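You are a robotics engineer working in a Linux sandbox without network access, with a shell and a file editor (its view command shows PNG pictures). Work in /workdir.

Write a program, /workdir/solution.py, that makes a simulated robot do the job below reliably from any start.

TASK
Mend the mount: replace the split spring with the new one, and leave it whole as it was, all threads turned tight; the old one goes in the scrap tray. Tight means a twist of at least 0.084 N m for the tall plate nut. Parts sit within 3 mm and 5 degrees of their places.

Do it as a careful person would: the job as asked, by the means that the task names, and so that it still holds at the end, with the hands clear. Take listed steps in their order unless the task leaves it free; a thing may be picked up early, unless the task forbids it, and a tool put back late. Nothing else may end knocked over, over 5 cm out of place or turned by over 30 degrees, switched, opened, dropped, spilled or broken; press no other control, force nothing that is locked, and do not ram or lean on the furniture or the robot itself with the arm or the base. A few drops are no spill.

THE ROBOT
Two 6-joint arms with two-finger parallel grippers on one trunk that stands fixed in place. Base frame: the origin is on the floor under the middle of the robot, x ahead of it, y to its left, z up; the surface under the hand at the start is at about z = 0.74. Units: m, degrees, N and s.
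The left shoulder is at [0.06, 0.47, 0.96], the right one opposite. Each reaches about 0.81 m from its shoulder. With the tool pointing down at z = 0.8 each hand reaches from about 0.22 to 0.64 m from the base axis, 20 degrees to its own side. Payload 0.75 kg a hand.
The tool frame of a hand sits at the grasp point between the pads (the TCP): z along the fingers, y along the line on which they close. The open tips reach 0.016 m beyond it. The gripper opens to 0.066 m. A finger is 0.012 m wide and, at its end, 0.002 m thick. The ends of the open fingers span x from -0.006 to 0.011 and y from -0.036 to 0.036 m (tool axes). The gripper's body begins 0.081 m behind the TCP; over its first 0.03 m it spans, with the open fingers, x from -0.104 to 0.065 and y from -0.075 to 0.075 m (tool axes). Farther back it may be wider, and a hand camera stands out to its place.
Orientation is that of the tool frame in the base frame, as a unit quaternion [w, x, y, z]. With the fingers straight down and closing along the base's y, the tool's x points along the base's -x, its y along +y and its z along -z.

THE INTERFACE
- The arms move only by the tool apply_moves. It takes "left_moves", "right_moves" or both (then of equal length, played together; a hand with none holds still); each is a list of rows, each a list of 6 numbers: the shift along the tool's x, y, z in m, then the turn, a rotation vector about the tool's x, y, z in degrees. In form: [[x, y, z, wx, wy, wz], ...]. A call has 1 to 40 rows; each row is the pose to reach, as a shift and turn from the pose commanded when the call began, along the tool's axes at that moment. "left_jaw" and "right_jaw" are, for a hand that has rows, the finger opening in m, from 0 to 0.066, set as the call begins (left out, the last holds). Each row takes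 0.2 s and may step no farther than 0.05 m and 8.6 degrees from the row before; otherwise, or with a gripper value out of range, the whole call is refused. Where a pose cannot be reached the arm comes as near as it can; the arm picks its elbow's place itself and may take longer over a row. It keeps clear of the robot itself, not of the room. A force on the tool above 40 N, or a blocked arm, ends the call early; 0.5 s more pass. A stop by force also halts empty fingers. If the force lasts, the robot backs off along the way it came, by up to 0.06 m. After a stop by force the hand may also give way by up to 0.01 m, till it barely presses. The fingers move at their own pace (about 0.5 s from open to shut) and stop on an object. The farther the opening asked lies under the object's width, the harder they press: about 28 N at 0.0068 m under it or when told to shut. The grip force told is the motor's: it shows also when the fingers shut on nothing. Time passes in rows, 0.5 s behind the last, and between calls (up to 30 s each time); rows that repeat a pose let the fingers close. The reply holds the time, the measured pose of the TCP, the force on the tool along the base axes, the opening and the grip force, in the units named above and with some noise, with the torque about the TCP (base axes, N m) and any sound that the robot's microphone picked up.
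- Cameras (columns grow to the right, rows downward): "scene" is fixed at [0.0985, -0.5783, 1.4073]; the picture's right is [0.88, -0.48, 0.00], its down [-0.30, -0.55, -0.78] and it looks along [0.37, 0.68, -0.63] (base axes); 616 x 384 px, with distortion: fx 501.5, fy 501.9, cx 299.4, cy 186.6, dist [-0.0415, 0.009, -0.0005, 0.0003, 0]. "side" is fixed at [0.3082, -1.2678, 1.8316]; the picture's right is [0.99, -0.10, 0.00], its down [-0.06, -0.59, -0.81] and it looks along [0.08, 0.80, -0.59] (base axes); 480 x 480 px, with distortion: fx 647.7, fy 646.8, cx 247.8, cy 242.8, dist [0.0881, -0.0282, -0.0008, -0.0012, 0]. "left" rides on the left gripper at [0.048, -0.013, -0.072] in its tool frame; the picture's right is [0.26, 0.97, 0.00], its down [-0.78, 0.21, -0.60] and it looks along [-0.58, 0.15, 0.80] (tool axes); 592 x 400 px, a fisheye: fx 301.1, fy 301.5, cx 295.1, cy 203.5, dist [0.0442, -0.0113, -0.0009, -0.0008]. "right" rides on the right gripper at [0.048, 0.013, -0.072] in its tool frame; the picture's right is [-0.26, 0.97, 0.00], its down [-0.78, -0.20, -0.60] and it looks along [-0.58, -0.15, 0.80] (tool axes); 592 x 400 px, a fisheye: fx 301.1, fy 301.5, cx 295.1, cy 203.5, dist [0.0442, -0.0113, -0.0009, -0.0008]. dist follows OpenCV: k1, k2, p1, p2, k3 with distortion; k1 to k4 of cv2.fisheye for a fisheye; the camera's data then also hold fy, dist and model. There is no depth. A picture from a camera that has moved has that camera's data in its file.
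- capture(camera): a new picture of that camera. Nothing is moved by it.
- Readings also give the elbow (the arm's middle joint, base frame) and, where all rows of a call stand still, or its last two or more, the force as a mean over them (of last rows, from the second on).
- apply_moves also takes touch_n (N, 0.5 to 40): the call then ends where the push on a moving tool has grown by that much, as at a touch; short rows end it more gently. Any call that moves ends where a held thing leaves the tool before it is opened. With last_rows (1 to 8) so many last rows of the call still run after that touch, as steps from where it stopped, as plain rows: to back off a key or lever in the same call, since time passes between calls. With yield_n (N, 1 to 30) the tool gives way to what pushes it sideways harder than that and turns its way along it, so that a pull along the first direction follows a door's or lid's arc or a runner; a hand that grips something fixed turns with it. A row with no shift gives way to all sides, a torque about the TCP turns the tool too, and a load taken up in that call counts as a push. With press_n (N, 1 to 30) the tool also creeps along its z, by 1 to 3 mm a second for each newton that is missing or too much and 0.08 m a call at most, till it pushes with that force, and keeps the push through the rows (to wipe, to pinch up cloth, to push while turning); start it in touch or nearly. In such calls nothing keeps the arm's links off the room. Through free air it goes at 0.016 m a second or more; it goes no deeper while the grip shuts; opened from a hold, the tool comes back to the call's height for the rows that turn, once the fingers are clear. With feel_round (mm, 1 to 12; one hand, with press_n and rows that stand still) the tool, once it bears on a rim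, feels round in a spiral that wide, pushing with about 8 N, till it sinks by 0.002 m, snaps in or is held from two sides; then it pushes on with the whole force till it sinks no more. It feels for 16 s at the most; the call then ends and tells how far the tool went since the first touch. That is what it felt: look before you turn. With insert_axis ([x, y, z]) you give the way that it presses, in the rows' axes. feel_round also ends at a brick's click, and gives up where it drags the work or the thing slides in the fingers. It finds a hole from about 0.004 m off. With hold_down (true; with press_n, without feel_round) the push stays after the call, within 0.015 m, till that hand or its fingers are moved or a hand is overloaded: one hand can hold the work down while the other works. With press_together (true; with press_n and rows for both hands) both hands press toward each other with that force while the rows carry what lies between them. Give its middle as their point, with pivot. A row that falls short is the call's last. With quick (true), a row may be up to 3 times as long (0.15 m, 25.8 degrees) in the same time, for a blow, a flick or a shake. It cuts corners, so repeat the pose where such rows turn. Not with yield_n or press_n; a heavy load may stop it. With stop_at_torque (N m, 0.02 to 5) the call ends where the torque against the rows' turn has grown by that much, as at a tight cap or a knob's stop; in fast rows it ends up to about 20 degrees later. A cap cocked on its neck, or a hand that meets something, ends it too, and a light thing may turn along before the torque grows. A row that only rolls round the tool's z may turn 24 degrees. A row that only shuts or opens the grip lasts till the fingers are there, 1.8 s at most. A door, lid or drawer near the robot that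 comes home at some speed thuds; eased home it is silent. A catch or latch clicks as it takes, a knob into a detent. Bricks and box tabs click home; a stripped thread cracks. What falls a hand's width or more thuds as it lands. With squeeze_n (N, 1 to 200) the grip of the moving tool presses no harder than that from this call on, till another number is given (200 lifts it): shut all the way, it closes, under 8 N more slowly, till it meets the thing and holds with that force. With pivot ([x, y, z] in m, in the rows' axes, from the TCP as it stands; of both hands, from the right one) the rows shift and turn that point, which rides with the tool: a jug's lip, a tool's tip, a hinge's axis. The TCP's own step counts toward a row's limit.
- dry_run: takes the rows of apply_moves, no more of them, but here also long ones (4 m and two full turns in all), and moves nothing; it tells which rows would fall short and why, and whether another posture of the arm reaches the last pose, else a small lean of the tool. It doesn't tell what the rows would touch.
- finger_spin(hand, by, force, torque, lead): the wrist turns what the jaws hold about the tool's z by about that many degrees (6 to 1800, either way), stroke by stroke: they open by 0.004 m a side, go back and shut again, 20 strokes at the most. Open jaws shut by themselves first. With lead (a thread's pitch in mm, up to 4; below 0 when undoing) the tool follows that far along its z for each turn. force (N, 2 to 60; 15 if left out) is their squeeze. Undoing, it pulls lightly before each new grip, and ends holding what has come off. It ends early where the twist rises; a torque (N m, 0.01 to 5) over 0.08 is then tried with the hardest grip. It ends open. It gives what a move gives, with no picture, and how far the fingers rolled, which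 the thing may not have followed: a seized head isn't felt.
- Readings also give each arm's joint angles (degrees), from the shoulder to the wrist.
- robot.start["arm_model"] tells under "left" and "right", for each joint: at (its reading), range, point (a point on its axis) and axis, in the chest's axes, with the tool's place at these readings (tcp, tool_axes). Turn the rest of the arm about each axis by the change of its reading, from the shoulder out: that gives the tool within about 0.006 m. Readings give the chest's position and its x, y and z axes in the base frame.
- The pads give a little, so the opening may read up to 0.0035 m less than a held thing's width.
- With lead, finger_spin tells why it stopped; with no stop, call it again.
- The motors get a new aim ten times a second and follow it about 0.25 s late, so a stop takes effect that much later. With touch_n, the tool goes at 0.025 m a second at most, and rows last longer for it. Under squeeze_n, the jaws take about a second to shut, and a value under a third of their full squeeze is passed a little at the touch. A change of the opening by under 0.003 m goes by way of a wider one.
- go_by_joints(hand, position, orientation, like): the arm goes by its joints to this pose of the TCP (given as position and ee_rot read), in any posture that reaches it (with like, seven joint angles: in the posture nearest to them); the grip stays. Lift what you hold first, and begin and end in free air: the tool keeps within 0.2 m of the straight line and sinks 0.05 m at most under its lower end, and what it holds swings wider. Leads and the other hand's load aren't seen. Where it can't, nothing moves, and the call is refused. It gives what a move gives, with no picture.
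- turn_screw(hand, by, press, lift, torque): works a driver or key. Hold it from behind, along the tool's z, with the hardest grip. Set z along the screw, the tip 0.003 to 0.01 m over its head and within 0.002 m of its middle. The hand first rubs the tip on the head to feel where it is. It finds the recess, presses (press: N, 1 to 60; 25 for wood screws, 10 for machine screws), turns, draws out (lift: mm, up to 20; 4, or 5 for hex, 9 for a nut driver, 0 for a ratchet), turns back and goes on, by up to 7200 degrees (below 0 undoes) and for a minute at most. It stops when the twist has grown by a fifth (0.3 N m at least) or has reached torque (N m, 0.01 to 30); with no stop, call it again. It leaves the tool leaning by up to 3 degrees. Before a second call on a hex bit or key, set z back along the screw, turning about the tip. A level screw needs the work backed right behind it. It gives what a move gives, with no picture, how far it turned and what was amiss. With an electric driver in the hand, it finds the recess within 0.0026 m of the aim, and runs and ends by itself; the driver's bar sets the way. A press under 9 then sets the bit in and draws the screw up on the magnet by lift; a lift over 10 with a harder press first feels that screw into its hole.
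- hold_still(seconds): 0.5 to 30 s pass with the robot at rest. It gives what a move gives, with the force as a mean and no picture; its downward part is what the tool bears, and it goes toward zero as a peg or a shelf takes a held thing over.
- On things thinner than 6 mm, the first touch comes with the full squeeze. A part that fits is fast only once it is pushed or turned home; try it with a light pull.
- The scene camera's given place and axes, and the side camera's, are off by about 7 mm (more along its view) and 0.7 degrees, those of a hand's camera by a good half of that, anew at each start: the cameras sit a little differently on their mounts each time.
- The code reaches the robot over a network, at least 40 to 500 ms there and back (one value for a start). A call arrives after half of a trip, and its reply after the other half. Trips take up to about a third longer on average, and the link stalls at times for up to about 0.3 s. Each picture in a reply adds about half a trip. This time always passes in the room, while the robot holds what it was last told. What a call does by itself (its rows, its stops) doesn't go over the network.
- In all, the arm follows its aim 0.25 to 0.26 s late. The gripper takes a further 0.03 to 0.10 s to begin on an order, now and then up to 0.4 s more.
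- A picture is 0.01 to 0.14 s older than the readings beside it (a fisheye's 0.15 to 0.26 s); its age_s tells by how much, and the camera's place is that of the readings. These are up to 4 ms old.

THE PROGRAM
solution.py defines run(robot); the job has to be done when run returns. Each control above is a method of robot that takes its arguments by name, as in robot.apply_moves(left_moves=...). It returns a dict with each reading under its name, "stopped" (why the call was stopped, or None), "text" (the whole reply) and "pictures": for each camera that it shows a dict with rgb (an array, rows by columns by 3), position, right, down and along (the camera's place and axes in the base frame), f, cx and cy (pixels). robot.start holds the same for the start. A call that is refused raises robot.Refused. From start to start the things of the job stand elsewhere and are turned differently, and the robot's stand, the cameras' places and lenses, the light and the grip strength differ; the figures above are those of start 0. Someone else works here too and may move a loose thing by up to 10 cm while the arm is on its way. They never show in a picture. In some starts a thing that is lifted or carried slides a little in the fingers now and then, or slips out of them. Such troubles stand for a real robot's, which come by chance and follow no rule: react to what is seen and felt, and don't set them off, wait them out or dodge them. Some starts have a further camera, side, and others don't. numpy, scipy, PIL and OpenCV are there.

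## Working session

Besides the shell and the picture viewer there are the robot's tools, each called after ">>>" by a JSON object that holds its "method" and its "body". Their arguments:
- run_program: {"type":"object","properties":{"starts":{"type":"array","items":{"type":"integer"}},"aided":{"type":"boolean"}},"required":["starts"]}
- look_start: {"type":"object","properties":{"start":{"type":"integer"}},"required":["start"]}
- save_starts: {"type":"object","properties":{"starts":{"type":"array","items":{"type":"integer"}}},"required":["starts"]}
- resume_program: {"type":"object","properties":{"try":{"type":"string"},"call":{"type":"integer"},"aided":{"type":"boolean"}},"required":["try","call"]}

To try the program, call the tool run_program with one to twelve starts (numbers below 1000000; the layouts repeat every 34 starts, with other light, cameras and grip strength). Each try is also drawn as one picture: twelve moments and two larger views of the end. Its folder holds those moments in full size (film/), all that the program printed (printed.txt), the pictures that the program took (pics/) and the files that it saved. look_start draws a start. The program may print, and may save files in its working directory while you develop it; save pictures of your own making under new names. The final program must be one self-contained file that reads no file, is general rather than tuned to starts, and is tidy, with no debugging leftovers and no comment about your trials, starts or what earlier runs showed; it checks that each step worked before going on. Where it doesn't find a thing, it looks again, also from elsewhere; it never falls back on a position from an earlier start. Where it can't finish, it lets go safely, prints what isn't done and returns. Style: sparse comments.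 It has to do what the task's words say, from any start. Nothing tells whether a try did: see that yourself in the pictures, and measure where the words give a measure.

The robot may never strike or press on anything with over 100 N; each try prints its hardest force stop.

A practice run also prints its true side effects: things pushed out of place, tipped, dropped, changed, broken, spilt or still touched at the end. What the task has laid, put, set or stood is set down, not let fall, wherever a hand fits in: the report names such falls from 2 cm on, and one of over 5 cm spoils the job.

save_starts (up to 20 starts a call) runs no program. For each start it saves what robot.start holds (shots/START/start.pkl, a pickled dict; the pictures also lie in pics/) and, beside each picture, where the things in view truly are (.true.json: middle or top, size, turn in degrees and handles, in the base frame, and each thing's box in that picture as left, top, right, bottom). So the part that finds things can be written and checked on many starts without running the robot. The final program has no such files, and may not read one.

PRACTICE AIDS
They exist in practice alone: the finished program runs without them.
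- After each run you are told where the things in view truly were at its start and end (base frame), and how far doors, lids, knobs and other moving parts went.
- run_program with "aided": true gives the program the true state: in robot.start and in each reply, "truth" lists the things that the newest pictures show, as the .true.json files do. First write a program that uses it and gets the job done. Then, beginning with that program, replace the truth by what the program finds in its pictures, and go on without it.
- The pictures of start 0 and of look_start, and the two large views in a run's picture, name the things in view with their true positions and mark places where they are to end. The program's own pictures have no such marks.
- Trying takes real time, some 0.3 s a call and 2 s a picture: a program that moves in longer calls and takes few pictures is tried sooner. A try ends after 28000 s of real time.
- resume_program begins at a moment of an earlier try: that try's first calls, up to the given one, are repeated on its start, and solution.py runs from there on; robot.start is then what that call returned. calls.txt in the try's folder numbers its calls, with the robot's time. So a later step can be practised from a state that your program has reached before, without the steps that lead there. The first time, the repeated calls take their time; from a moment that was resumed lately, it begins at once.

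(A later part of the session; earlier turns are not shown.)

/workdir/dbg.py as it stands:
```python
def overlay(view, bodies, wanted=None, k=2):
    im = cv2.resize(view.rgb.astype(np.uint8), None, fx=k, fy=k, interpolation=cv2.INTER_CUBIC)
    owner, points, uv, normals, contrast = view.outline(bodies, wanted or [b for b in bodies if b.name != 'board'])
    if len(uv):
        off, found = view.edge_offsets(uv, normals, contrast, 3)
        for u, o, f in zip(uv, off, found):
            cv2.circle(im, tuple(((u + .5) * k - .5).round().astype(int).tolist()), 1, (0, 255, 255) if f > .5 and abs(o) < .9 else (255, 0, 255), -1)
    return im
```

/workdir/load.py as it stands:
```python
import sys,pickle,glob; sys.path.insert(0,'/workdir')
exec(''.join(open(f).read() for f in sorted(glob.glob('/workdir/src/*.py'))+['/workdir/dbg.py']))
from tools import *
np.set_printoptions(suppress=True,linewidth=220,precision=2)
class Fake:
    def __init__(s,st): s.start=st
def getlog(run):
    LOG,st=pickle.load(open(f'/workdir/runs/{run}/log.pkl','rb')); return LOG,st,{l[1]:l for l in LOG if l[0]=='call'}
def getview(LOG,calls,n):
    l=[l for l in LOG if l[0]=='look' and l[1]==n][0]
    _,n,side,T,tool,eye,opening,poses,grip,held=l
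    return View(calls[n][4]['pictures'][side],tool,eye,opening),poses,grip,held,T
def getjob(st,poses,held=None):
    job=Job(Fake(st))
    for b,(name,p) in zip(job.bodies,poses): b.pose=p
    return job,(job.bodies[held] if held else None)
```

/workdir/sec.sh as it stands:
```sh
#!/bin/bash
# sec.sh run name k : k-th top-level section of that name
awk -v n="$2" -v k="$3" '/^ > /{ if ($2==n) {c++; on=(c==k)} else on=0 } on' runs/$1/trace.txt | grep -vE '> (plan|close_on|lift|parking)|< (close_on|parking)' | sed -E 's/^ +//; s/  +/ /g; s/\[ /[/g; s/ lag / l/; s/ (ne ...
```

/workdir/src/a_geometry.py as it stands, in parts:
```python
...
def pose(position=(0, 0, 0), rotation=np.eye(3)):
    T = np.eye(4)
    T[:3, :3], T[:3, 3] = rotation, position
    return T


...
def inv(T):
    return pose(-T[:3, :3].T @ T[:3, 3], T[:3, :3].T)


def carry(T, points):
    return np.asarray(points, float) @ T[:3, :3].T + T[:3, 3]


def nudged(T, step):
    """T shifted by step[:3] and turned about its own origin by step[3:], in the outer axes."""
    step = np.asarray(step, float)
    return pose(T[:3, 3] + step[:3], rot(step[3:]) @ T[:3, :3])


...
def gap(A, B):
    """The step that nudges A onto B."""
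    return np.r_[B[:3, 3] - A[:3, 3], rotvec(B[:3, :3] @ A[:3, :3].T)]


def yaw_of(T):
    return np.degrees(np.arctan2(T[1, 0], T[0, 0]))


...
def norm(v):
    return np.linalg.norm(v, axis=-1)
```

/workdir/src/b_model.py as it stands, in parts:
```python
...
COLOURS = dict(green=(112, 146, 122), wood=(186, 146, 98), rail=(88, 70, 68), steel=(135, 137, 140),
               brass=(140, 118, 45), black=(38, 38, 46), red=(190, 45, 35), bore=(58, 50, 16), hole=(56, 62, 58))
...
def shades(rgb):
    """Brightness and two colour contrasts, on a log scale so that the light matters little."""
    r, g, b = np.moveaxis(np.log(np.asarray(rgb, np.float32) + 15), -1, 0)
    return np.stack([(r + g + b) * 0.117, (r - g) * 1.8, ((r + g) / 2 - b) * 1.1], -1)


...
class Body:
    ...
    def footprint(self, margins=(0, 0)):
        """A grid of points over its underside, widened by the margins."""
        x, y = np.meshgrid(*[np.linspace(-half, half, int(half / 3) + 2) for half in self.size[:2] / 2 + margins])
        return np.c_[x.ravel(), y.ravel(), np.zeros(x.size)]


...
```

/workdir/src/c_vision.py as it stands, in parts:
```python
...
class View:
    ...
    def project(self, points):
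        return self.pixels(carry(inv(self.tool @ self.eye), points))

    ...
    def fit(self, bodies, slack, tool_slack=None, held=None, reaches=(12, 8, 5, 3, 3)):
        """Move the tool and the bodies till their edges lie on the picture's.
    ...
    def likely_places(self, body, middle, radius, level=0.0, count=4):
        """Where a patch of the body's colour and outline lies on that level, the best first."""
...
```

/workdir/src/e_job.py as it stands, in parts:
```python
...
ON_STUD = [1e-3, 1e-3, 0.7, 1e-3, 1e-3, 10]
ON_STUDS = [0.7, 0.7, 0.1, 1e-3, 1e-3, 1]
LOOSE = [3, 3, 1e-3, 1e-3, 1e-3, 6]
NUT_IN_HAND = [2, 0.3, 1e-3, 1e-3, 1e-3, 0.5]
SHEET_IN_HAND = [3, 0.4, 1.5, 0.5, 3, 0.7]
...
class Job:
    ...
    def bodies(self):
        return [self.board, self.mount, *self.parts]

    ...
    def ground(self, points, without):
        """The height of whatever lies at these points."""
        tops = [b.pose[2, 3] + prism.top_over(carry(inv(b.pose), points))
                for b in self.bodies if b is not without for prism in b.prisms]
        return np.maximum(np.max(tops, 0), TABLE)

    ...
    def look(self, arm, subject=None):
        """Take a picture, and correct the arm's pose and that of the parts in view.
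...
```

View /workdir/tmp/a.jpg

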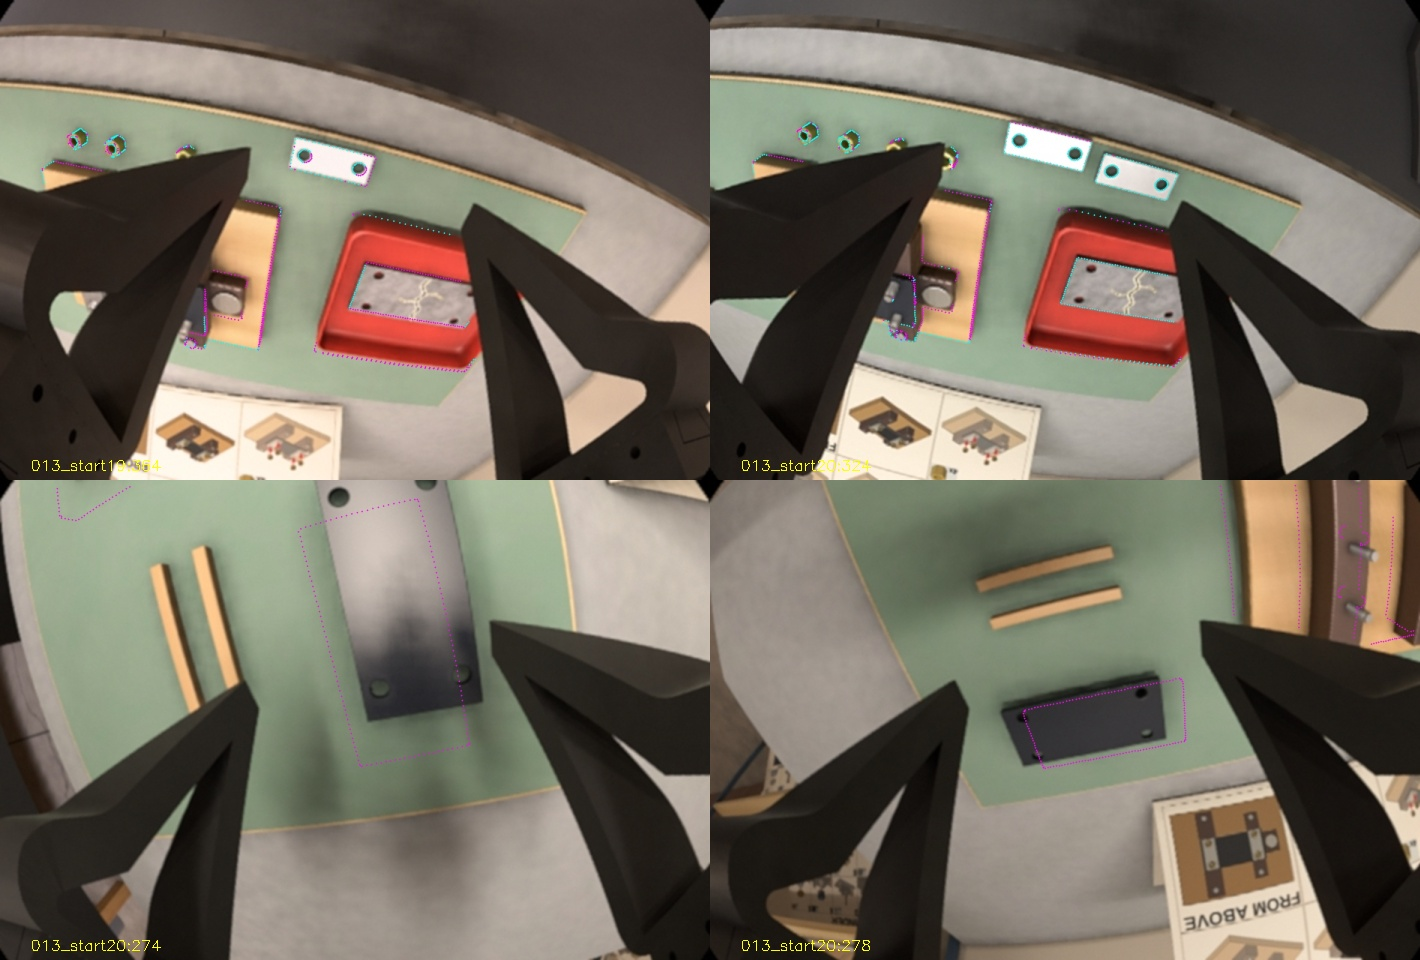

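```bash
cd /workdir; cat > t6.py <<'E'
exec(open('load.py').read())
import time
for run,n,k in (('013_start19',364,6),('013_start20',324,5)):
    LOG,st,calls=getlog(run)
    view,poses,grip,held,T=getview(LOG,calls,n)
    job,_=getjob(st,poses)
    print([(i,b.name,b.pose[:3,3].round().tolist()) for i,b in enumerate(job.bodies) if b.name=='plate'])
    body=job.bodies[k]; before=body.pose
    t=time.time()
    for place in view.likely_places(body,before[:2,3],140,0.0):
        body.pose=place
        below=job.ground(carry(place,body.footprint((-4,-4))),body)
        sc=view.fit(job.bodies,{body:[6,6,1e-3,1e-3,1e-3,20]})[body]
        print(place[:2,3],yaw_of(place),below.min(),below.max(),sc,body.pose[:2,3])
    print(time.time()-t)
    body.pose=before
    print(view.fit(job.bodies,{body:[6,6,1e-3,1e-3,1e-3,20]})[body],body.pose[:3,3])
    palette = shades(list(COLOURS.values())[:-2]); image = shades(cv2.GaussianBlur(view.rgb, (0, 0), 1.0))
    lab=norm(image[:, :, None] - palette).argmin(2)
    cv2.imwrite(f'tmp/l{n}.png',np.array(list(COLOURS.values()),np.uint8)[lab][...,::-1])
cv2.imwrite('tmp/a.jpg',np.hstack([cv2.imread('tmp/l364.png'),cv2.imread('tmp/l324.png')]))
E
python t6.py
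```

```text
[(5, 'plate', [-0.0, -46.0, 52.0]), (6, 'plate', [-135.0, 139.0, 0.0])]
[-139.99  278.18] 89.99999999999999 0.0 0.0 (12, 85) [-148.8   276.51]
[-139.99  263.18] 89.99999999999999 0.0 0.0 (14, 87) [-148.99  259.39]
[-139.99   49.18] 89.99999999999999 0.0 0.0 (13, 89) [-148.94   50.26]
[-20.99 220.18] 0.0 4.000002246955285 9.999990743532981 (0, 2) [-20.99 220.18]
2.2469301223754883
(112, 112) [-135.63  138.28   -0.  ]
[(5, 'plate', [-142.0, 141.0, -0.0]), (6, 'plate', [-136.0, 211.0, -0.0])]
[-220.54   75.01] 89.99999999999999 -11.0 -11.0 (0, 39) [-220.54   75.01]
[-219.54   49.01] 89.99999999999999 -11.0 -11.0 (0, 33) [-219.54   49.01]
[-221.54   90.01] 97.5 -11.0 -11.0 (0, 48) [-221.54   90.01]
[-218.54   34.01] 89.99999999999999 -11.0 -11.0 (0, 30) [-218.54   34.01]
2.222614049911499
(89, 112) [-141.54  141.     -0.  ]
```

View /workdir/tmp/a.jpg

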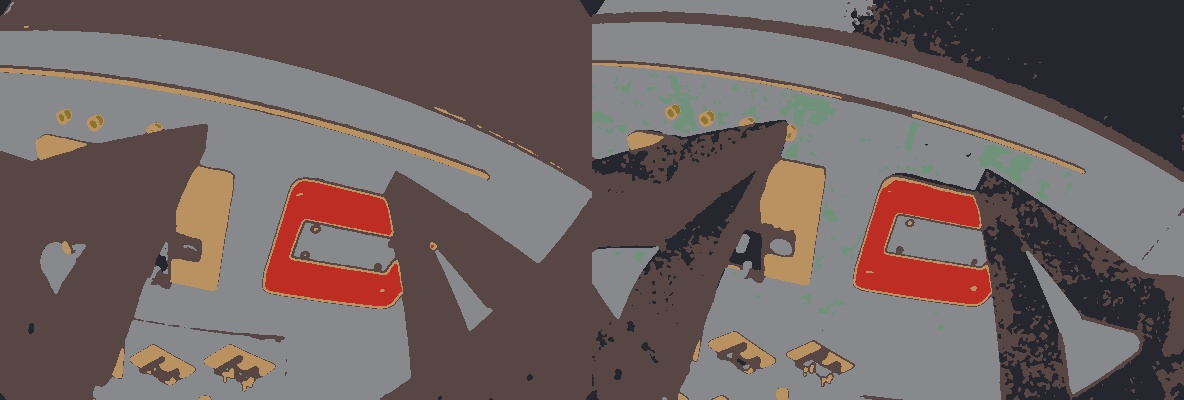

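```bash
cd /workdir; grep -nE '^ > |search|identify|!!' runs/013_start23/trace.txt | cut -c1-150 | sed -E 's/<<run_path>[^,]*,//; s/  +/ /g' | tail -12; ./sec.sh 013_start20 screw_on 1 150 | sed -n '38,100p' | grep -v 'tighten' 
```

```text
211: > put_aside (nut[20. 46. 58.]) t=354
270: > put_aside (plate[ -0. -45. 52.]) t=457
302: > put_aside (plate[ 0. 46. 52.]) t=496
330: !!#262 apply_moves t=529.6 stopped=stopped in row 1 (left hand): the force on the tool passed its limit at 40 N (the readings are from after th
334: > scrap (split spring[ 0. -1. 46.]) t=531
367: > put_on (new spring[ 96. -235. 9.], [ 0. 0. 46.]) t=563
417: > put_on (plate[-139. 144. -0.], [ 0. -46. 52.]) t=614
491: > put_on (plate[-139. 223. -0.], [ 0. 46. 52.]) t=686
506: !!#387 apply_moves t=699.5 stopped=stopped in row 1 (left hand): the force on the tool passed its limit at 40 N (the readings are from after t
554: > screw_on (nut[-112. 33. -0.], (-20.0, -46.0)) t=746
570: !!#431 apply_moves t=764.5 stopped=stopped in row 1 (left hand): the force on the tool passed its limit at 40 N (the readings are from after 
723: > withdraw () t=932
#440 roll l H[-19.7 -46.8 64.3] y135.3 q6 166 l0.5 o12.4/20 Fz3 T0.07
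> comes_away (left) t=946
#441 move l H[-22.7 -44.9 64.4] y135.1 q6 166 l0.5 o12.4/20 Fz-9 T0.02
#442 move l H[-22. -45.3 64.4] y135.2 q6 166 l0.5 o12.4/20 Fz-12 T-0.04
#443 move l H[-20.5 -46. 64.7] y135.3 q6 166 l0.3 o12.7/20 Fz-14 T0.00
#444 comes_away l H[-20. -46.5 64.5] y135.2 q6 166 l0.3 o12.2/20 Fz8 T0.08
< comes_away False
< start_nut left
#445 roll l t[-22.6 -41.5 58.6] y-105.3 q6 -134 l-0.2 o23.0/0 Fz2 T0.00
#446 LOOK corr [1.5 -0.2 0. -0.4 0.2 -0.3] mo98/183 nu66/73 nutz 64.35>64.53 dyaw 2
#447 trim l t[-18.6 -45.6 70. ] y-103.0 q6 -136 l-0.2 o23.0/0 Fz-1 T0.00
#448 roll l t[-19.8 -45.7 69. ] y-44.8 q6 165 l0.6 o12.3/20 Fz-0 T0.01
#449 roll l t[-18. -47.3 69.3] y-105.7 q6 -134 l-0.3 o23.3/0 Fz0 T-0.02
#450 LOOK corr [-0.6 0.5 0.3 0.1 0.1 0. ] mo109/197 nu60/73 nutz 63.30>63.38 dyaw 3
#451 trim l t[-20.1 -44.9 69.4] y-102.7 q6 -137 l-0.1 o23.3/0 Fz1 T-0.02
#452 trim l t[-20.8 -44.2 67.6] y-102.8 q6 -137 l0.4 o23.3/0 Fz0 T-0.03
#453 roll l t[-21.5 -44.3 66.4] y-44.8 q6 165 l0.6 o12.5/20 Fz4 T0.01
#454 roll l t[-21.3 -44.3 65.7] y-105.2 q6 -134 l0.1 o23.3/0 Fz2 T0.03
#455 LOOK corr [0.3 -0. -0.3 -0.1 0.1 -0.3] mo102/194 nu67/73 nutz 62.25>62.59 dyaw 1
#456 roll l t[-21.2 -44.6 64.5] y-44.9 q6 165 l0.8 o11.9/20 Fz-0 T-0.02
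#457 roll l t[-20.7 -44.9 65.5] y-105.8 q6 -134 l-0.2 o23.3/0 Fz1 T0.03
#458 LOOK corr [0.4 -0.4 -0. 0. -0. 0.5] mo103/191 nu62/73 nutz 61.21>61.42 dyaw 4
#459 trim l t[-19.8 -45. 65.1] y-101.5 q6 -138 l0.1 o23.3/0 Fz1 T0.01
#460 roll l t[-20.5 -45.2 64.3] y-44.6 q6 165 l0.7 o12.1/20 Fz0 T0.01
#461 roll l t[-20.7 -43.8 63.8] y-105.4 q6 -134 l-0.3 o23.0/0 Fz0 T-0.04
#462 LOOK corr [0.1 -0.2 0.2 -0. -0. -0. ] mo101/192 nu66/73 nutz 60.16>60.66 dyaw 3
#463 trim l t[-20.4 -44.2 63.9] y-102.6 q6 -137 l-0.3 o23.0/0 Fz1 T-0.05
#464 roll l t[-20.8 -45.2 63.1] y-44.4 q6 165 l0.8 o12.1/20 Fz-0 T0.01
#465 roll l t[-20.2 -43.9 62.7] y-105.2 q6 -134 l0.1 o23.1/0 Fz-1 T0.00
#466 LOOK corr [0.5 -0.5 -0.2 -0.1 -0.1 0.4] mo100/187 nu57/70 nutz 59.11>59.29 dyaw 2
#467 roll l t[-21.1 -44.9 62.5] y-39.7 q6 161 l0.6 o12.0/20 Fz2 T0.01
#468 roll l t[-21. -44.9 62.5] y-44.1 q6 165 l0.7 o12.0/20 Fz-0 T0.01
#469 roll l t[-19. -45.4 63. ] y-105.0 q6 -134 l-0.2 o23.3/0 Fz-0 T0.01
#470 LOOK corr [0.1 0. 0.2 0.1 0.1 -0.1] mo103/189 nu62/72 nutz 58.09>58.26 dyaw 3
#471 roll l t[-20. -45.2 63.3] y-105.1 q6 -134 l0.3 o11.9/20 Fz4 T0.02
#472 roll l t[-19.9 -45.3 63.2] y-118.8 q6 -120 l0.5 o11.9/20 Fz2 T0.02
#473 roll l t[-19.9 -45.3 63.2] y-132.6 q6 -106 l0.8 o11.9/20 Fz0 T0.10
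#474 roll l t[-19.8 -45.3 63.2] y-145.6 q6 -93 l1.8 o12.2/20 Fz-0 T0.20
#475 roll l t[-19.9 -45.6 63.1] y-150.4 q6 -88 l2.0 o12.7/20 Fz0 T0.28
#476 roll l t[-20.1 -45.9 63.3] y-153.6 q6 -85 l1.9 o12.8/20 Fz2 T0.21
#477 roll l t[-20.6 -46.1 63.3] y-158.0 q6 -81 l1.6 o13.1/20 Fz0 T0.26
#478 roll l t[-21.3 -46.4 62.9] y-165.6 q6 -73 l1.6 o13.4/20 Fz2 T0.19
#479 roll l t[-19.3 -45.3 63. ] y-107.0 q6 -132 l-0.0 o22.6/0 Fz-0 T-0.01
#480 LOOK corr [0. 0.3 -0.1 0. -0.1 -0.2] mo101/188 nu65/72 nutz 58.09>58.06 dyaw 19
#481 trim l t[-19. -45.1 63.1] y-88.3 q6 -151 l-0.1 o22.6/0 Fz0 T-0.04
#482 roll l t[-20.2 -45. 63.2] y-88.3 q6 -151 l0.3 o12.2/20 Fz2 T0.02
#483 roll l t[-20.1 -46.5 63.2] y-101.1 q6 -138 l1.7 o12.9/20 Fz1 T0.21
#484 roll l t[-20.4 -47.1 63.1] y-107.8 q6 -131 l1.5 o13.5/19 Fz-0 T0.19
#485 roll l t[-20.4 -46.8 63.1] y-108.8 q6 -130 l0.5 o22.2/0 Fz0 T0.04
#486 LOOK corr [0. -0.1 0.1 -0. -0. 0.7] mo106/188 nu61/72 nutz 58.09>58.23 dyaw 19
#487 trim l t[-19.8 -43.6 62.5] y-89.6 q6 -149 l-0.0 o22.2/0 Fz1 T0.04
#488 roll l t[-20.1 -43.3 62.5] y-89.3 q6 -149 l0.5 o12.7/20 Fz0 T0.06
#489 roll l t[-19.4 -42.2 62.5] y-102.4 q6 -136 l1.4 o13.6/20 Fz0 T0.20
#490 roll l t[-19.7 -41.7 63.5] y-103.3 q6 -135 l0.6 o22.4/0 Fz1 T0.07
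#491 LOOK corr [0.2 0. -0.3 -0. 0.2 0.1] mo107/198 nu66/72 nutz 58.09>58.22 dyaw 15
```

```bash
cd /workdir; cl() { sed -E 's/^ +//; s/  +/ /g; s/\[ /[/g; s/ lag / l/; s/<<run_path>[^,]*,//' | cut -c1-150; }; for s in 23 5 13 20; do echo == $s; grep -B4 -A2 'passed its limit' runs/013_start$s/trace.txt | cl; done
```

```text
== 23
#258 LOOK corr [0.4 1.1 2.5 -0.4 0.4 -0.6] mo108/168 grip [-0.4 0.9 1.5] G[1. 17.5] H[-130.5 217.3 111.3]
#259 move l H[-138.6 223.2 11.4] y89.7 q6 54 l-0.2 o23.2/21 Fz4 T-0.06
#260 LOOK corr [-0. 0. 0. 0. 0. 0.] mo3/48 NOMOUNT grip [-0.7 0.8 -0.3] G[0.3 18.3] H[-138.4 222.5 10.7]
#261 move l H[-138.2 220.1 -0.5] y90.1 q6 53 l-0.6 o23.2/21 Fz17 T-0.06
!!#262 apply_moves t=529.6 stopped=stopped in row 1 (left hand): the force on the tool passed its limit at 40 N (the readings are from after the | 
#262 jaws l t[-138.9 219.5 1. ] y90.4 q6 52 l0.0 o33.4/0 Fz4 T0.04
#263 move l t[-135.8 217.4 35.9] y89.9 q6 52 l-1.5 o32.1/0 Fz-8 T0.05
--
#384 move l t[-140.8 222.8 13.3] y89.2 q6 49 l-0.3 o34.2/0 Fz4 T0.07
#385 trim l t[-139.2 220.7 12.8] y89.0 q6 49 l-1.1 o34.2/0 Fz4 T-0.07
#386 move l t[-136.5 220.2 2.8] y90.0 q6 47 l-0.5 o33.0/0 Fz15 T0.11
< reach_for True
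!!#387 apply_moves t=699.5 stopped=stopped in row 1 (left hand): the force on the tool passed its limit at 40 N (the readings are from after the | 
#387 jaws l t[-140. 218.2 0.2] y89.6 q6 48 l0.0 o26.7/0 Fz2 T-0.04
#388 jaws l t[-139.4 218.9 0.1] y89.9 q6 47 l0.4 o33.8/0 Fz2 T0.02
--
#428 move l t[-112.3 32.8 17.1] y-179.3 q6 -57 l0.4 o22.6/0 Fz3 T0.01
#429 move l t[-113. 32.6 1.3] y-180.0 q6 -56 l0.6 o22.6/0 Fz7 T0.02
#430 move l t[-112.6 32.2 1.2] y-179.6 q6 -56 l0.4 o23.8/2 Fz15 T-0.07
< reach_for True
!!#431 apply_moves t=764.5 stopped=stopped in row 1 (left hand): the force on the tool passed its limit at 40 N (the readings are from after the | 
#431 jaws l t[-111.9 32.1 0.2] y-179.2 q6 -57 l0.0 o14.8/0 Fz1 T0.02
#432 jaws l t[-111.8 32.1 0.2] y-179.3 q6 -57 l-0.0 o22.9/0 Fz1 T0.01
== 5
#256 LOOK corr [-0.2 0.2 -2.1 -0.8 -0.9 -1. ] mo77/92 grip [-0.2 0.4 -0.6] G[2. 17.2] H[-107.8 -195.9 10.2]
#257 move r H[-109.1 -195.6 -1.4] y89.9 q6 -42 l-1.1 o22.8/33 Fz2 T0.03
#258 move r H[-107.5 -196.7 -2.5] y90.4 q6 -43 l-0.4 o22.8/34 Fz8 T-0.01
#259 move r H[-107. -196.3 -2.6] y89.3 q6 -42 l-1.0 o22.8/33 Fz17 T-0.15
!!#260 apply_moves t=573.7 stopped=stopped in row 1 (right hand): the force on the tool passed its limit at 40 N (the readings are from after the | 
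#260 jaws r t[-111.2 -193.3 -1.2] y-91.7 q6 -41 l0.0 o35.9/0 Fz3 T-0.02
#261 move r t[-108.7 -192.3 33.8] y-91.3 q6 -42 l0.1 o36.0/0 Fz-6 T0.03
--
#280 LOOK corr [-6.9 -2.6 1.5 -0.2 0.1 -1.4] mo117/201 grip [1.3 -1. 0.6] G[1.4 15.8] H[-113.4 181.4 110.5]
#281 move l H[-109.7 185.8 14.2] y89.4 q6 44 l-0.8 o22.7/33 Fz3 T-0.07
#282 LOOK corr [-3.1 -1.5 -0.2 0.5 0.5 -0.7] mo66/81 grip [-0.3 0.3 -0. ] G[1. 16.1] H[-112.9 184.1 13.7]
#283 move l H[-107.9 184.2 2.1] y90.7 q6 42 l-0.4 o22.7/33 Fz16 T0.09
!!#284 apply_moves t=620.3 stopped=stopped in row 1 (left hand): the force on the tool passed its limit at 40 N (the readings are from after the | 
#284 jaws l t[-106.7 182.4 1.8] y91.3 q6 42 l0.0 o31.8/0 Fz1 T-0.12
#285 move l t[-105.3 180.2 36.3] y91.4 q6 41 l-0.1 o31.5/0 Fz-6 T0.09
== 13
#269 LOOK corr [-2. 3.1 1. -0.1 -0.6 0.3] mo108/191 grip [0.9 -0.2 0.2] G[1.7 16.3] H[-111.8 224.2 110.6]
#270 move l H[-115.2 226.1 10.8] y89.5 q6 65 l0.3 o22.9/22 Fz2 T-0.05
#271 LOOK corr [-0. 0. 0. 0. -0. 0.] mo57/71 NOMOUNT grip [-0.3 0.2 -0.1] G[1.4 16.5] H[-115.1 225.8 10.6]
#272 move l H[-115.2 224.5 0.7] y89.3 q6 65 l0.3 o22.9/21 Fz14 T-0.03
!!#273 apply_moves t=563.6 stopped=stopped in row 1 (left hand): the force on the tool passed its limit at 40 N (the readings are from after the | 
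#273 jaws l t[-115. 222. 1.3] y89.6 q6 64 l0.0 o33.9/0 Fz4 T-0.02
#274 move l t[-112.4 219.9 36.6] y89.6 q6 64 l-0.3 o33.8/0 Fz-6 T0.02
== 20
#391 move l t[-140.4 139.1 13.6] y89.6 q6 31 l-0.1 o33.9/0 Fz4 T-0.05
#392 move l t[-141.2 139.3 1.4] y89.8 q6 31 l0.1 o33.9/0 Fz3 T0.08
#393 move l t[-140.3 138.3 0.4] y90.3 q6 30 l0.9 o32.7/0 Fz16 T0.02
< reach_for True
!!#394 apply_moves t=872.2 stopped=stopped in row 1 (left hand): the force on the tool passed its limit at 40 N (the readings are from after the | 
#394 jaws l t[-139.9 137.9 0.4] y89.8 q6 31 l0.0 o23.1/20 Fz1 T-0.09
< pick left
```

```bash
cd /workdir; cat > t7.py <<'E'
exec(open('load.py').read())
for run,ns,side in (('013_start23',(261,386,430),'left'),('013_start5',(259,),'right'),('013_start5',(283,),'left'),('013_start13',(272,),'left'),('013_start19',(256,358),'left')):
    LOG,st,calls=getlog(run)
    for n in ns:
        print(run,n,[calls[k][4][side+'_force'] for k in (n-2,n-1,n,n+1) if side+'_force' in calls[k][4]])
print(calls[361][4]['text'][:600])
LOG,st,calls=getlog('013_start23'); print(calls[262][4]['stopped'])
import os
for s in (1,3,5,6,13,18,19,20,23,25,31,33):
    LOG,st,calls=getlog(f'013_start{s}')
    out=[]
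    for side in ('left','right'):
        P=[]
        for l in LOG:
            if l[0]=='look' and l[2]==side and norm(l[4][:2,3])<200 and norm(gap(l[3],l[4]))>0.01 and l[1]>20:
                P.append((np.array(calls[l[1]][4]['pictures'][side]['position'][:2])*1e3,(l[4]@l[5])[:2,3]))
        if len(P)>10:
            read, seen = (np.array(x) @ [1, 1j] for x in zip(*P))
            turn=np.vdot(read-read.mean(),seen-seen.mean())/np.vdot(read-read.mean(),read-read.mean())
            out.append((side,len(P),round(np.degrees(np.angle(turn)),1),round(abs(turn),3), np.round(read.mean()-seen.mean()/turn)))
    print(s,st['chest position'],out)
E
python t7.py
```

```text
013_start23 261 [[1.5, -2.5, 3.5], [-5.3, 6.4, 17.3], [1.9, -2.6, 4.4]]
013_start23 386 [[-4.0, 3.5, 3.9], [-5.0, 3.3, 4.0], [-8.4, 8.0, 15.0], [1.4, -2.7, 1.9]]
013_start23 430 [[-1.4, 2.8, 3.1], [-1.0, 3.2, 6.9], [-7.8, 11.4, 14.9], [1.8, -2.4, 0.8]]
013_start5 259 [[-0.9, 0.7, 2.2], [-2.2, -2.3, 7.6], [-3.7, -5.5, 16.6], [-2.1, -0.6, 2.6]]
013_start5 283 [[0.4, -0.8, 3.2], [-1.6, 2.5, 16.3], [0.2, 0.8, 1.2]]
013_start13 272 [[2.3, -0.7, 2.5], [-7.7, 5.1, 13.6], [1.5, -1.4, 4.4]]
013_start19 256 [[1.3, -1.2, 3.4], [-0.4, 1.2, 15.4], [-1.5, 2.7, 0.0]]
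013_start19 358 [[1.4, -1.2, 3.9], [-2.2, 4.6, 3.9], [-4.2, 4.3, 18.0], [-5.9, 6.3, 15.4]]
time_s: 756.4
left_position: [0.2584, 0.1518, 0.7793]
left_ee_rot: [0.022, 0.713, 0.7, 0.004]
left_force: [0.1, 1.0, 3.9]
left_ft_torque: [0.21, 0.19, 0.04]
left_gripper_width: 0.0
left_gripper_force: 24.4
left_joint angles: [58.6, 23.9, 0.0, 116.5, -1.7, 37.3, -31.2]
left_elbow: [0.1532, 0.3186, 1.2117]
right_position: [0.2584, -0.27, 1.0155]
right_ee_rot: [0.01, 0.001, 1.0, 0.01]
right_force: [0.9, 1.2, 1.0]
right_ft_torque: [-0.19, 0.14, 0.01]
right_gripper_width: 0.034
right_gripper_force: 0.1
right_joint angles: [45.2, -14.9, 0.0, 114.5, 0.1, 78.8, 45.2]
right_elbow: [0.0479, -0.4842, 1.2
stopped in row 1 (left hand): the force on the tool passed its limit at 40 N (the readings are from after the stop); the commanded pose is now the measured one
1 [0.0002, 0.0001, 0.9599] [('left', 66, np.float64(0.7), np.float64(1.062), np.complex128(413-4j)), ('right', 66, np.float64(0.6), np.float64(1.033), np.complex128(409+1j))]
3 [-0.0001, 0.0, 0.9599] [('left', 24, np.float64(3.6), np.float64(0.993), np.complex128(417+0j)), ('right', 26, np.float64(1.5), np.float64(1.012), np.complex128(417-7j))]
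5 [-0.0, -0.0, 0.96] [('left', 26, np.float64(-2.2), np.float64(0.981), np.complex128(433+8j)), ('right', 24, np.float64(-0.1), np.float64(1.007), np.complex128(415-1j))]
6 [0.0002, 0.0001, 0.96] [('left', 31, np.float64(2.3), np.float64(1.033), np.complex128(423-3j)), ('right', 28, np.float64(2.8), np.float64(0.987), np.complex128(433+0j))]
13 [0.0, 0.0002, 0.9602] [('left', 58, np.float64(0.5), np.float64(0.971), np.complex128(429+90j))]
18 [-0.0001, 0.0001, 0.9598] [('left', 63, np.float64(3.8), np.float64(1.037), np.complex128(392+21j)), ('right', 63, np.float64(0.5), np.float64(1.004), np.complex128(397+16j))]
19 [0.0001, 0.0001, 0.9601] [('left', 75, np.float64(1.9), np.float64(1.012), np.complex128(388+17j)), ('right', 63, np.float64(1.0), np.float64(0.976), np.complex128(393+24j))]
20 [-0.0, -0.0, 0.9601] [('left', 90, np.float64(-1.9), np.float64(0.991), np.complex128(392+70j))]
23 [-0.0001, 0.0001, 0.9601] [('left', 87, np.float64(0.3), np.float64(1.035), np.complex128(388+70j))]
25 [0.0, 0.0001, 0.96] [('left', 56, np.float64(0.9), np.float64(0.987), np.complex128(441+116j))]
31 [-0.0, 0.0, 0.9602] [('left', 56, np.float64(-1.5), np.float64(0.972), np.complex128(422+90j))]
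33 [-0.0001, -0.0002, 0.9601] [('left', 52, np.float64(2.1), np.float64(0.978), np.complex128(391+116j))]
```

```bash
cd /workdir; ls runs | tr '\n' ' '; echo; grep -l 'left the tool' runs/*/trace.txt runs/*/printed.txt 2>/dev/null; grep -h -B3 'left the tool' runs/00*/trace.txt runs/01[0-2]*/trace.txt 2>/dev/null | cut -c1-150 | head -30; for s in 19 20; do grep -E 'grip' runs/013_start$s/trace.txt | sed -E 's/.*(#[0-9]+) LOOK.*grip/\1/; s/  +/ /g; s/H\[.*//' | tr '\n' ';' | cut -c1-2500; echo; done
```

```text
003_start0 004_start0 004_start1 005_start0 005_start1 005_start3 005_start4 006_start0 006_start1 006_start14 007_start0 007_start3 008_start0 008_start3 009_start0 009_start14 010_start0 010_start1 010_start14 010_start3 011_start0 011_start14 011_start18 011_start2 012_start0 012_start14 012_start2 012_start7 013_start1 013_start13 013_start18 013_start19 013_start20 013_start23 013_start25 013_start3 013_start31 013_start33 013_start5 013_start6 
runs/011_start18/trace.txt
runs/012_start2/trace.txt
runs/012_start7/trace.txt
runs/013_start19/trace.txt
runs/013_start20/trace.txt
runs/010_start1/printed.txt
 #82 roll r t[-27.9 -45.2  62.1] y-174.7 q6 48 lag -0.0 o5.7/32 Fz1 T-0.10
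 #83 roll r t[-27.7 -45.1  62. ] y-173.8 q6 47 lag -0.6 o5.6/33 Fz10 T-0.21
 #84 roll r t[-27.9 -45.3  62.1] y-172.5 q6 46 lag -0.8 o5.6/32 Fz4 T-0.14
 !!#85 apply_moves t=131.7 stopped=stopped in row 1 (right hand): the held thing left the tool; the commanded pose is now the measured one | 
--
   #444 move l H[-22.2 -47.   66.2] y109.1 q6 -166 lag 0.3 o5.0/33 Fz3 T0.01
   #445 move l H[-21.  -43.8  67.4] y109.1 q6 -166 lag 0.3 o5.0/33 Fz-5 T0.04
   #446 trim l H[-14.3 -38.1  69.4] y109.8 q6 -166 lag 0.2 o5.0/33 Fz-3 T0.00
   !!#447 apply_moves t=872.8 stopped=stopped in row 3 (left hand): the held thing left the tool; the commanded pose is now the measured one | 
   #447 trim l H[-19.7 -46.9  71.9] y109.6 q6 -165 lag 0.0 o0.0/25 Fz-1 T0.01
   !!#448 apply_moves t=873.8 stopped=stopped in row 1 (left hand): the held thing left the tool; the commanded pose is now the measured one | heard: 
--
  #463 trim l t[-20.5 -47.   67.5] y-103.5 q6 -131 lag 0.1 o22.6/0 Fz0 T-0.05
  #464 trim l t[-22.4 -44.4  60.4] y-103.9 q6 -130 lag 0.2 o22.6/0 Fz-4 T-0.03
  #465 trim l t[-22.9 -43.8  64.8] y-104.0 q6 -130 lag 0.2 o22.6/0 Fz-5 T-0.01
  !!#466 apply_moves t=907.7 stopped=stopped in row 4 (left hand): the held thing left the tool; the commanded pose is now the measured one | 
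--
  #524 roll l t[-24.1  44.1  64.1] y-136.1 q6 -82 lag 1.8 o11.9/33 Fz1 T0.18
  #525 roll l t[-24.3  44.1  64.1] y-137.9 q6 -80 lag 1.9 o11.9/32 Fz1 T0.17
  #526 roll l t[-24.5  44.1  64.1] y-140.1 q6 -78 lag 1.8 o11.9/33 Fz0 T0.16
  !!#527 apply_moves t=1160.6 stopped=stopped in row 2 (left hand): the held thing left the tool; the commanded pose is now the measured one | 
#49 [-0.3 0. -0. ] G[ 0.2 18.9] ;#51 [-0.1 0. -0. ] G[ 0.1 18.9] ;#107 [ 0.5 -0. -0. ] G[ 0.7 18.3] ;#109 [ 0.1 0.1 -0. ] G[ 0.8 18.4] ;#156 [ 0.2 -0. -0. ] G[ 1.5 20.4] ;#158 [-0.2 -0.1 -0. ] G[ 1.3 20.3] ;#206 [-0.2 -0.1 -0. ] G[ 0.9 22.4] ;#208 [ 0.1 -0. -0. ] G[ 0.9 22.4] ;#228 [ 1.2 -0.1 0.4] G[ 2.2 16.3] ;#230 [-0.1 0.2 -0.3] G[ 2. 16.4] ;#253 [ 1.1 -0.3 0.4] G[ 3.3 15.8] ;#255 [-0.3 0.3 0. ] G[ 3. 16.] ;#274 [-0.5 0.2 -0.1] G[ 2.7 15.5] ;#276 [ 0.2 0.1 -0.1] G[ 2.9 15.6] ;#278 [-0.3 -0.2 0. ] G[ 2.6 15.5] ;#297 [ 0.2 0.2 -0.2] G[ 2.6 14. ] ;#299 [ 0. -0.1 0. ] G[ 2.6 13.9] ;#301 [ 0.1 -0. -0. ] G[ 2.7 13.9] ;#314 [ 0.2 -0.1 -0.3] G[ 2.9 13.8] ;#333 [-0.6 -0. -0.8] G[ 4.2 15.7] ;#335 [-0.1 0.8 -1.6] G[ 4. 16.4] ;#337 [-0.9 0.4 1.7] G[ 3.2 16.8] ;#347 [ 0.1 -0.4 0.1] G[ 3.3 16.4] ;#435 [ -0.9 1.9 -11.9] G[ 2.6 16.5] ;#437 [-0.7 5.1 9.7] G[ 2. 21.6] ;#439 [-0.3 0.2 -2.1] G[ 1.7 21.8] ;#445 [-0.1 0.2 -0.9] G[ 1.6 22.1] ;#454 [-0.1 -0.2 -2.5] G[ 1.4 21.8] ;#475 [-0.3 0. -0. ] G[ 1.1 16.1] ;#477 [-0. 0. -0.] G[ 1.1 16.1] ;#481 [-0. -0. -0.] G[ 1. 16.1] ;#531 [-0.5 0. 0. ] G[ 0.3 16.1] ;#533 [-0. 0. -0.] G[ 0.3 16.1] ;#538 [-0.1 0. -0. ] G[ 0.2 16.1] ;#599 [-0.6 -0. 0. ] G[ 0.7 16.1] ;#601 [-0.1 -0. 0. ] G[ 0.6 16.1] ;#607 [-1.3 -0. -0. ] G[-0.6 16.1] ;#661 [-0.8 -0. -0. ] G[ 0.5 16.3] ;#663 [ 0.1 -0. -0. ] G[ 0.6 16.3] ;#668 [ 0.2 0. -0. ] G[ 0.8 16.3] ;

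#45 [ 0.1 -0. -0. ] G[ 1.7 20.3] ;#47 [-0. 0. -0.] G[ 1.6 20.3] ;#95 [ 0.2 0.1 -0. ] G[ 1.1 19.8] ;#97 [ 0.1 -0. -0. ] G[ 1.2 19.8] ;#146 [ 0.2 -0. -0. ] G[ 0.7 20.2] ;#148 [-0. 0.1 -0. ] G[ 0.7 20.3] ;#196 [ 0.7 -0. -0. ] G[ 0.6 21.8] ;#198 [-0. 0. -0.] G[ 0.6 21.8] ;#220 [0.7 2.5 2.8] G[ 2.8 18.6] ;#222 [-0.6 1. -0.3] G[ 2.2 19.6] ;#241 [-0. -0.1 -0.1] G[ 2.8 16.1] ;#243 [-0.1 -0.1 0.4] G[ 2.7 16. ] ;#262 [-0.7 -0.3 0.4] G[ 1.9 12.5] ;#264 [-0.2 -0.2 0.2] G[ 1.7 12.3] ;#266 [ 0.3 0.1 -0.4] G[ 2.1 12.4] ;#292 [-1.3 4.3 -0.3] G[ 1. 19.6] ;#294 [-0.1 -0. 0.2] G[ 0.8 19.6] ;#296 [-0.1 0. 0. ] G[ 0.8 19.6] ;#306 [ 0.3 -0. 0.3] G[ 1.1 19.6] ;#341 [-1.4 2.3 1.6] G[ 0.3 19.2] ;#343 [-0. -0. 0.2] G[ 0.3 19.2] ;#345 [ 0. -0.1 0.1] G[ 0.3 19.1] ;#354 [-0.2 0.1 -1.5] G[ 0.1 19.2] ;#357 [-0.2 0.2 -0.6] G[-0.1 19.4] ;#359 [-0. 0.2 -0.3] G[-0.1 19.6] ;#361 [-0.1 0. -0.1] G[-0.1 19.6] ;#367 [ 0. -0.1 0. ] G[-0.1 19.5] ;#375 [-0.1 -0.8 -1.7] G[-0.2 18.8] ;#399 UNSEEN [0. 0. 0.] G[ 3.7 16.5] ;#401 UNSEEN [0. 0. 0.] G[ 3.7 16.5] ;#403 UNSEEN [0. 0. 0.] G[ 3.7 16.5] ;#411 UNSEEN [0. 0. 0.] G[ 3.7 16.5] ;#430 [-0.3 -0. -0. ] G[ 1.7 15.8] ;#432 [ 0.2 -0. 0. ] G[ 1.9 15.8] ;#439 [-0. -0. 0.] G[ 1.8 15.8] ;
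```

```bash
cd /workdir; mkdir -p old/src013; cp src/*.py old/src013/; cat > bench.py <<'E'
exec(open('load.py').read())
import time, random, os
class FArm:
    def __init__(s, view, tool, held, grip): s.v=view; s.tool=tool; s.held=held; s.grip=grip; s.side='left'
    def view(s):
        import copy
        v=copy.copy(s.v); v.clear=v.clear.copy(); v.tool=s.tool; return v
    def seen_at(s, tool, by_mount=True): s.tool=tool
def cases(runs, pred):
    for run in runs:
        LOG,st,calls=getlog(run)
        for l in LOG:
            if l[0]=='look' and pred(run,l): yield run,LOG,st,calls,l
def setup(LOG,st,calls,l):
    view,poses,grip,held,T=getview(LOG,calls,l[1])
    job,h=getjob(st,poses,held)
    for b in job.parts:
        if b is h: job.parts[b]=NUT_IN_HAND if b.name=='nut' else SHEET_IN_HAND
        elif b.pose[2,3]<30: job.parts[b]=LOOSE
        else: job.parts[b]=ON_STUD if b.name=='nut' else ON_STUDS
    return job,view,h,grip
E
cat > t8.py <<'E'
exec(open('bench.py').read())
rng=np.random.default_rng(1)
runs=['013_start%d'%s for s in (1,18,23,6,13)]
res={}
t0=time.time()
for run,LOG,st,calls,l in cases(runs, lambda r,l: l[4][2,3]>105 and l[9] is None and norm(gap(l[3],l[4]))>0.01 and l[1]%2==int(sys.argv[1])):
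    job,view,h,grip=setup(LOG,st,calls,l)
    ref=l[4]
    sub=min(job.parts,key=lambda b: norm(b.pose[:2,3]-ref[:2,3]))
    rel=inv(ref)@sub.pose
    poses=[b.pose for b in job.bodies]
    for size in (10,20,30):
        for b,p in zip(job.bodies,poses): b.pose=p
        a=rng.uniform(0,6.28)
        arm=FArm(view,nudged(ref,(size*np.cos(a),size*np.sin(a),rng.normal()*3,rng.normal()*.7,rng.normal()*.7,rng.normal()*2)),h,grip)
        v,seen=job.look(arm,sub)
        err=norm((inv(arm.tool)@sub.pose)[:3,3]-rel[:3,3])
        ok=job.mount in seen or sub in seen
        kind='good' if ok and err<2.5 else 'WRONG' if ok else 'unseen'
        res.setdefault((sub.name,job.parts[sub] is LOOSE,size),[]).append(kind)
        if kind=='WRONG': print(run,l[1],sub.name,size,round(err,1),[b.name for b in seen])
from collections import Counter
for k in sorted(res): print(k,dict(Counter(res[k])))
print(time.time()-t0)
E
OMP_NUM_THREADS=1 python t8.py 0 > tmp/o0 & OMP_NUM_THREADS=1 python t8.py 1 > tmp/o1; wait; cat tmp/o0 tmp/o1
```

```text
013_start1 596 nut 10 2.5 ['new spring', 'tray', 'split spring', 'plate', 'plate', 'nut', 'nut', 'nut', 'nut', 'mount']
013_start1 598 nut 10 2.7 ['new spring', 'tray', 'split spring', 'plate', 'plate', 'nut', 'nut', 'nut', 'mount']
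013_start18 436 nut 20 8.0 ['mount']
('new spring', False, 10) {'good': 1}
('new spring', False, 20) {'good': 1}
('new spring', False, 30) {'unseen': 1}
('new spring', True, 10) {'good': 1, 'unseen': 1}
('new spring', True, 20) {'unseen': 1, 'good': 1}
('new spring', True, 30) {'unseen': 1, 'good': 1}
('nut', False, 10) {'good': 11}
('nut', False, 20) {'good': 11}
('nut', False, 30) {'unseen': 2, 'good': 9}
('nut', True, 10) {'good': 8, 'WRONG': 2}
('nut', True, 20) {'good': 9, 'WRONG': 1}
('nut', True, 30) {'good': 10}
('plate', False, 10) {'good': 3}
('plate', False, 20) {'good': 3}
('plate', False, 30) {'good': 3}
('plate', True, 10) {'good': 2}
('plate', True, 20) {'good': 2}
('plate', True, 30) {'good': 2}
('split spring', False, 10) {'good': 4}
('split spring', False, 20) {'good': 4}
('split spring', False, 30) {'good': 4}
107.85880327224731
013_start1 381 plate 20 8.4 ['new spring', 'tray', 'plate', 'nut', 'mount']
013_start23 391 plate 20 4.3 ['new spring', 'tray', 'split spring', 'plate', 'nut', 'nut', 'nut', 'nut', 'mount']
('nut', False, 10) {'good': 9}
('nut', False, 20) {'good': 9}
('nut', False, 30) {'good': 8, 'unseen': 1}
('nut', True, 10) {'good': 7}
('nut', True, 20) {'good': 7}
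('nut', True, 30) {'good': 7}
('plate', False, 10) {'good': 3}
('plate', False, 20) {'good': 3}
('plate', False, 30) {'good': 3}
('plate', True, 10) {'good': 5}
('plate', True, 20) {'good': 3, 'WRONG': 2}
('plate', True, 30) {'good': 5}
('split spring', False, 10) {'good': 4}
('split spring', False, 20) {'good': 4}
('split spring', False, 30) {'good': 4}
101.24801230430603
```

```bash
cd /workdir; cat > t9.py <<'E'
exec(open('bench.py').read())
ims=[]
for run,n in (('013_start19',364),('013_start20',324),('013_start6',305),('013_start6',301)):
    LOG,st,calls=getlog(run)
    l=[l for l in LOG if l[0]=='look' and l[1]==n][0]
    job,view,h,grip=setup(LOG,st,calls,l)
    sc=view.fit(job.bodies,{job.tray:[6,6,1e-3,1e-3,1e-3,20]})
    print(sc[job.tray],job.tray.pose[:3,3],yaw_of(job.tray.pose))
    im=overlay(view,job.bodies,[job.tray],3)
    c=view.project(job.tray.pose[:3,3])*3
    x0=int(np.clip(c[0]-380,0,1776-760)); y0=int(np.clip(c[1]-300,0,1200-600))
    ims.append(im[y0:y0+600,x0:x0+760,::-1])
cv2.imwrite('tmp/a.jpg',np.vstack([np.hstack(ims[:2]),np.hstack(ims[2:])]))
E
python t9.py
```

```text
(71, 97) [-25.28 248.88   0.  ] -0.20869452253308016
(81, 96) [-18.01 247.61  -0.  ] 0.5512950102618527
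(38, 38) [-13.06 270.7   -0.  ] 1.290974656006547
(44, 48) [-18.19 272.26  -0.  ] -0.2524273664803554
```

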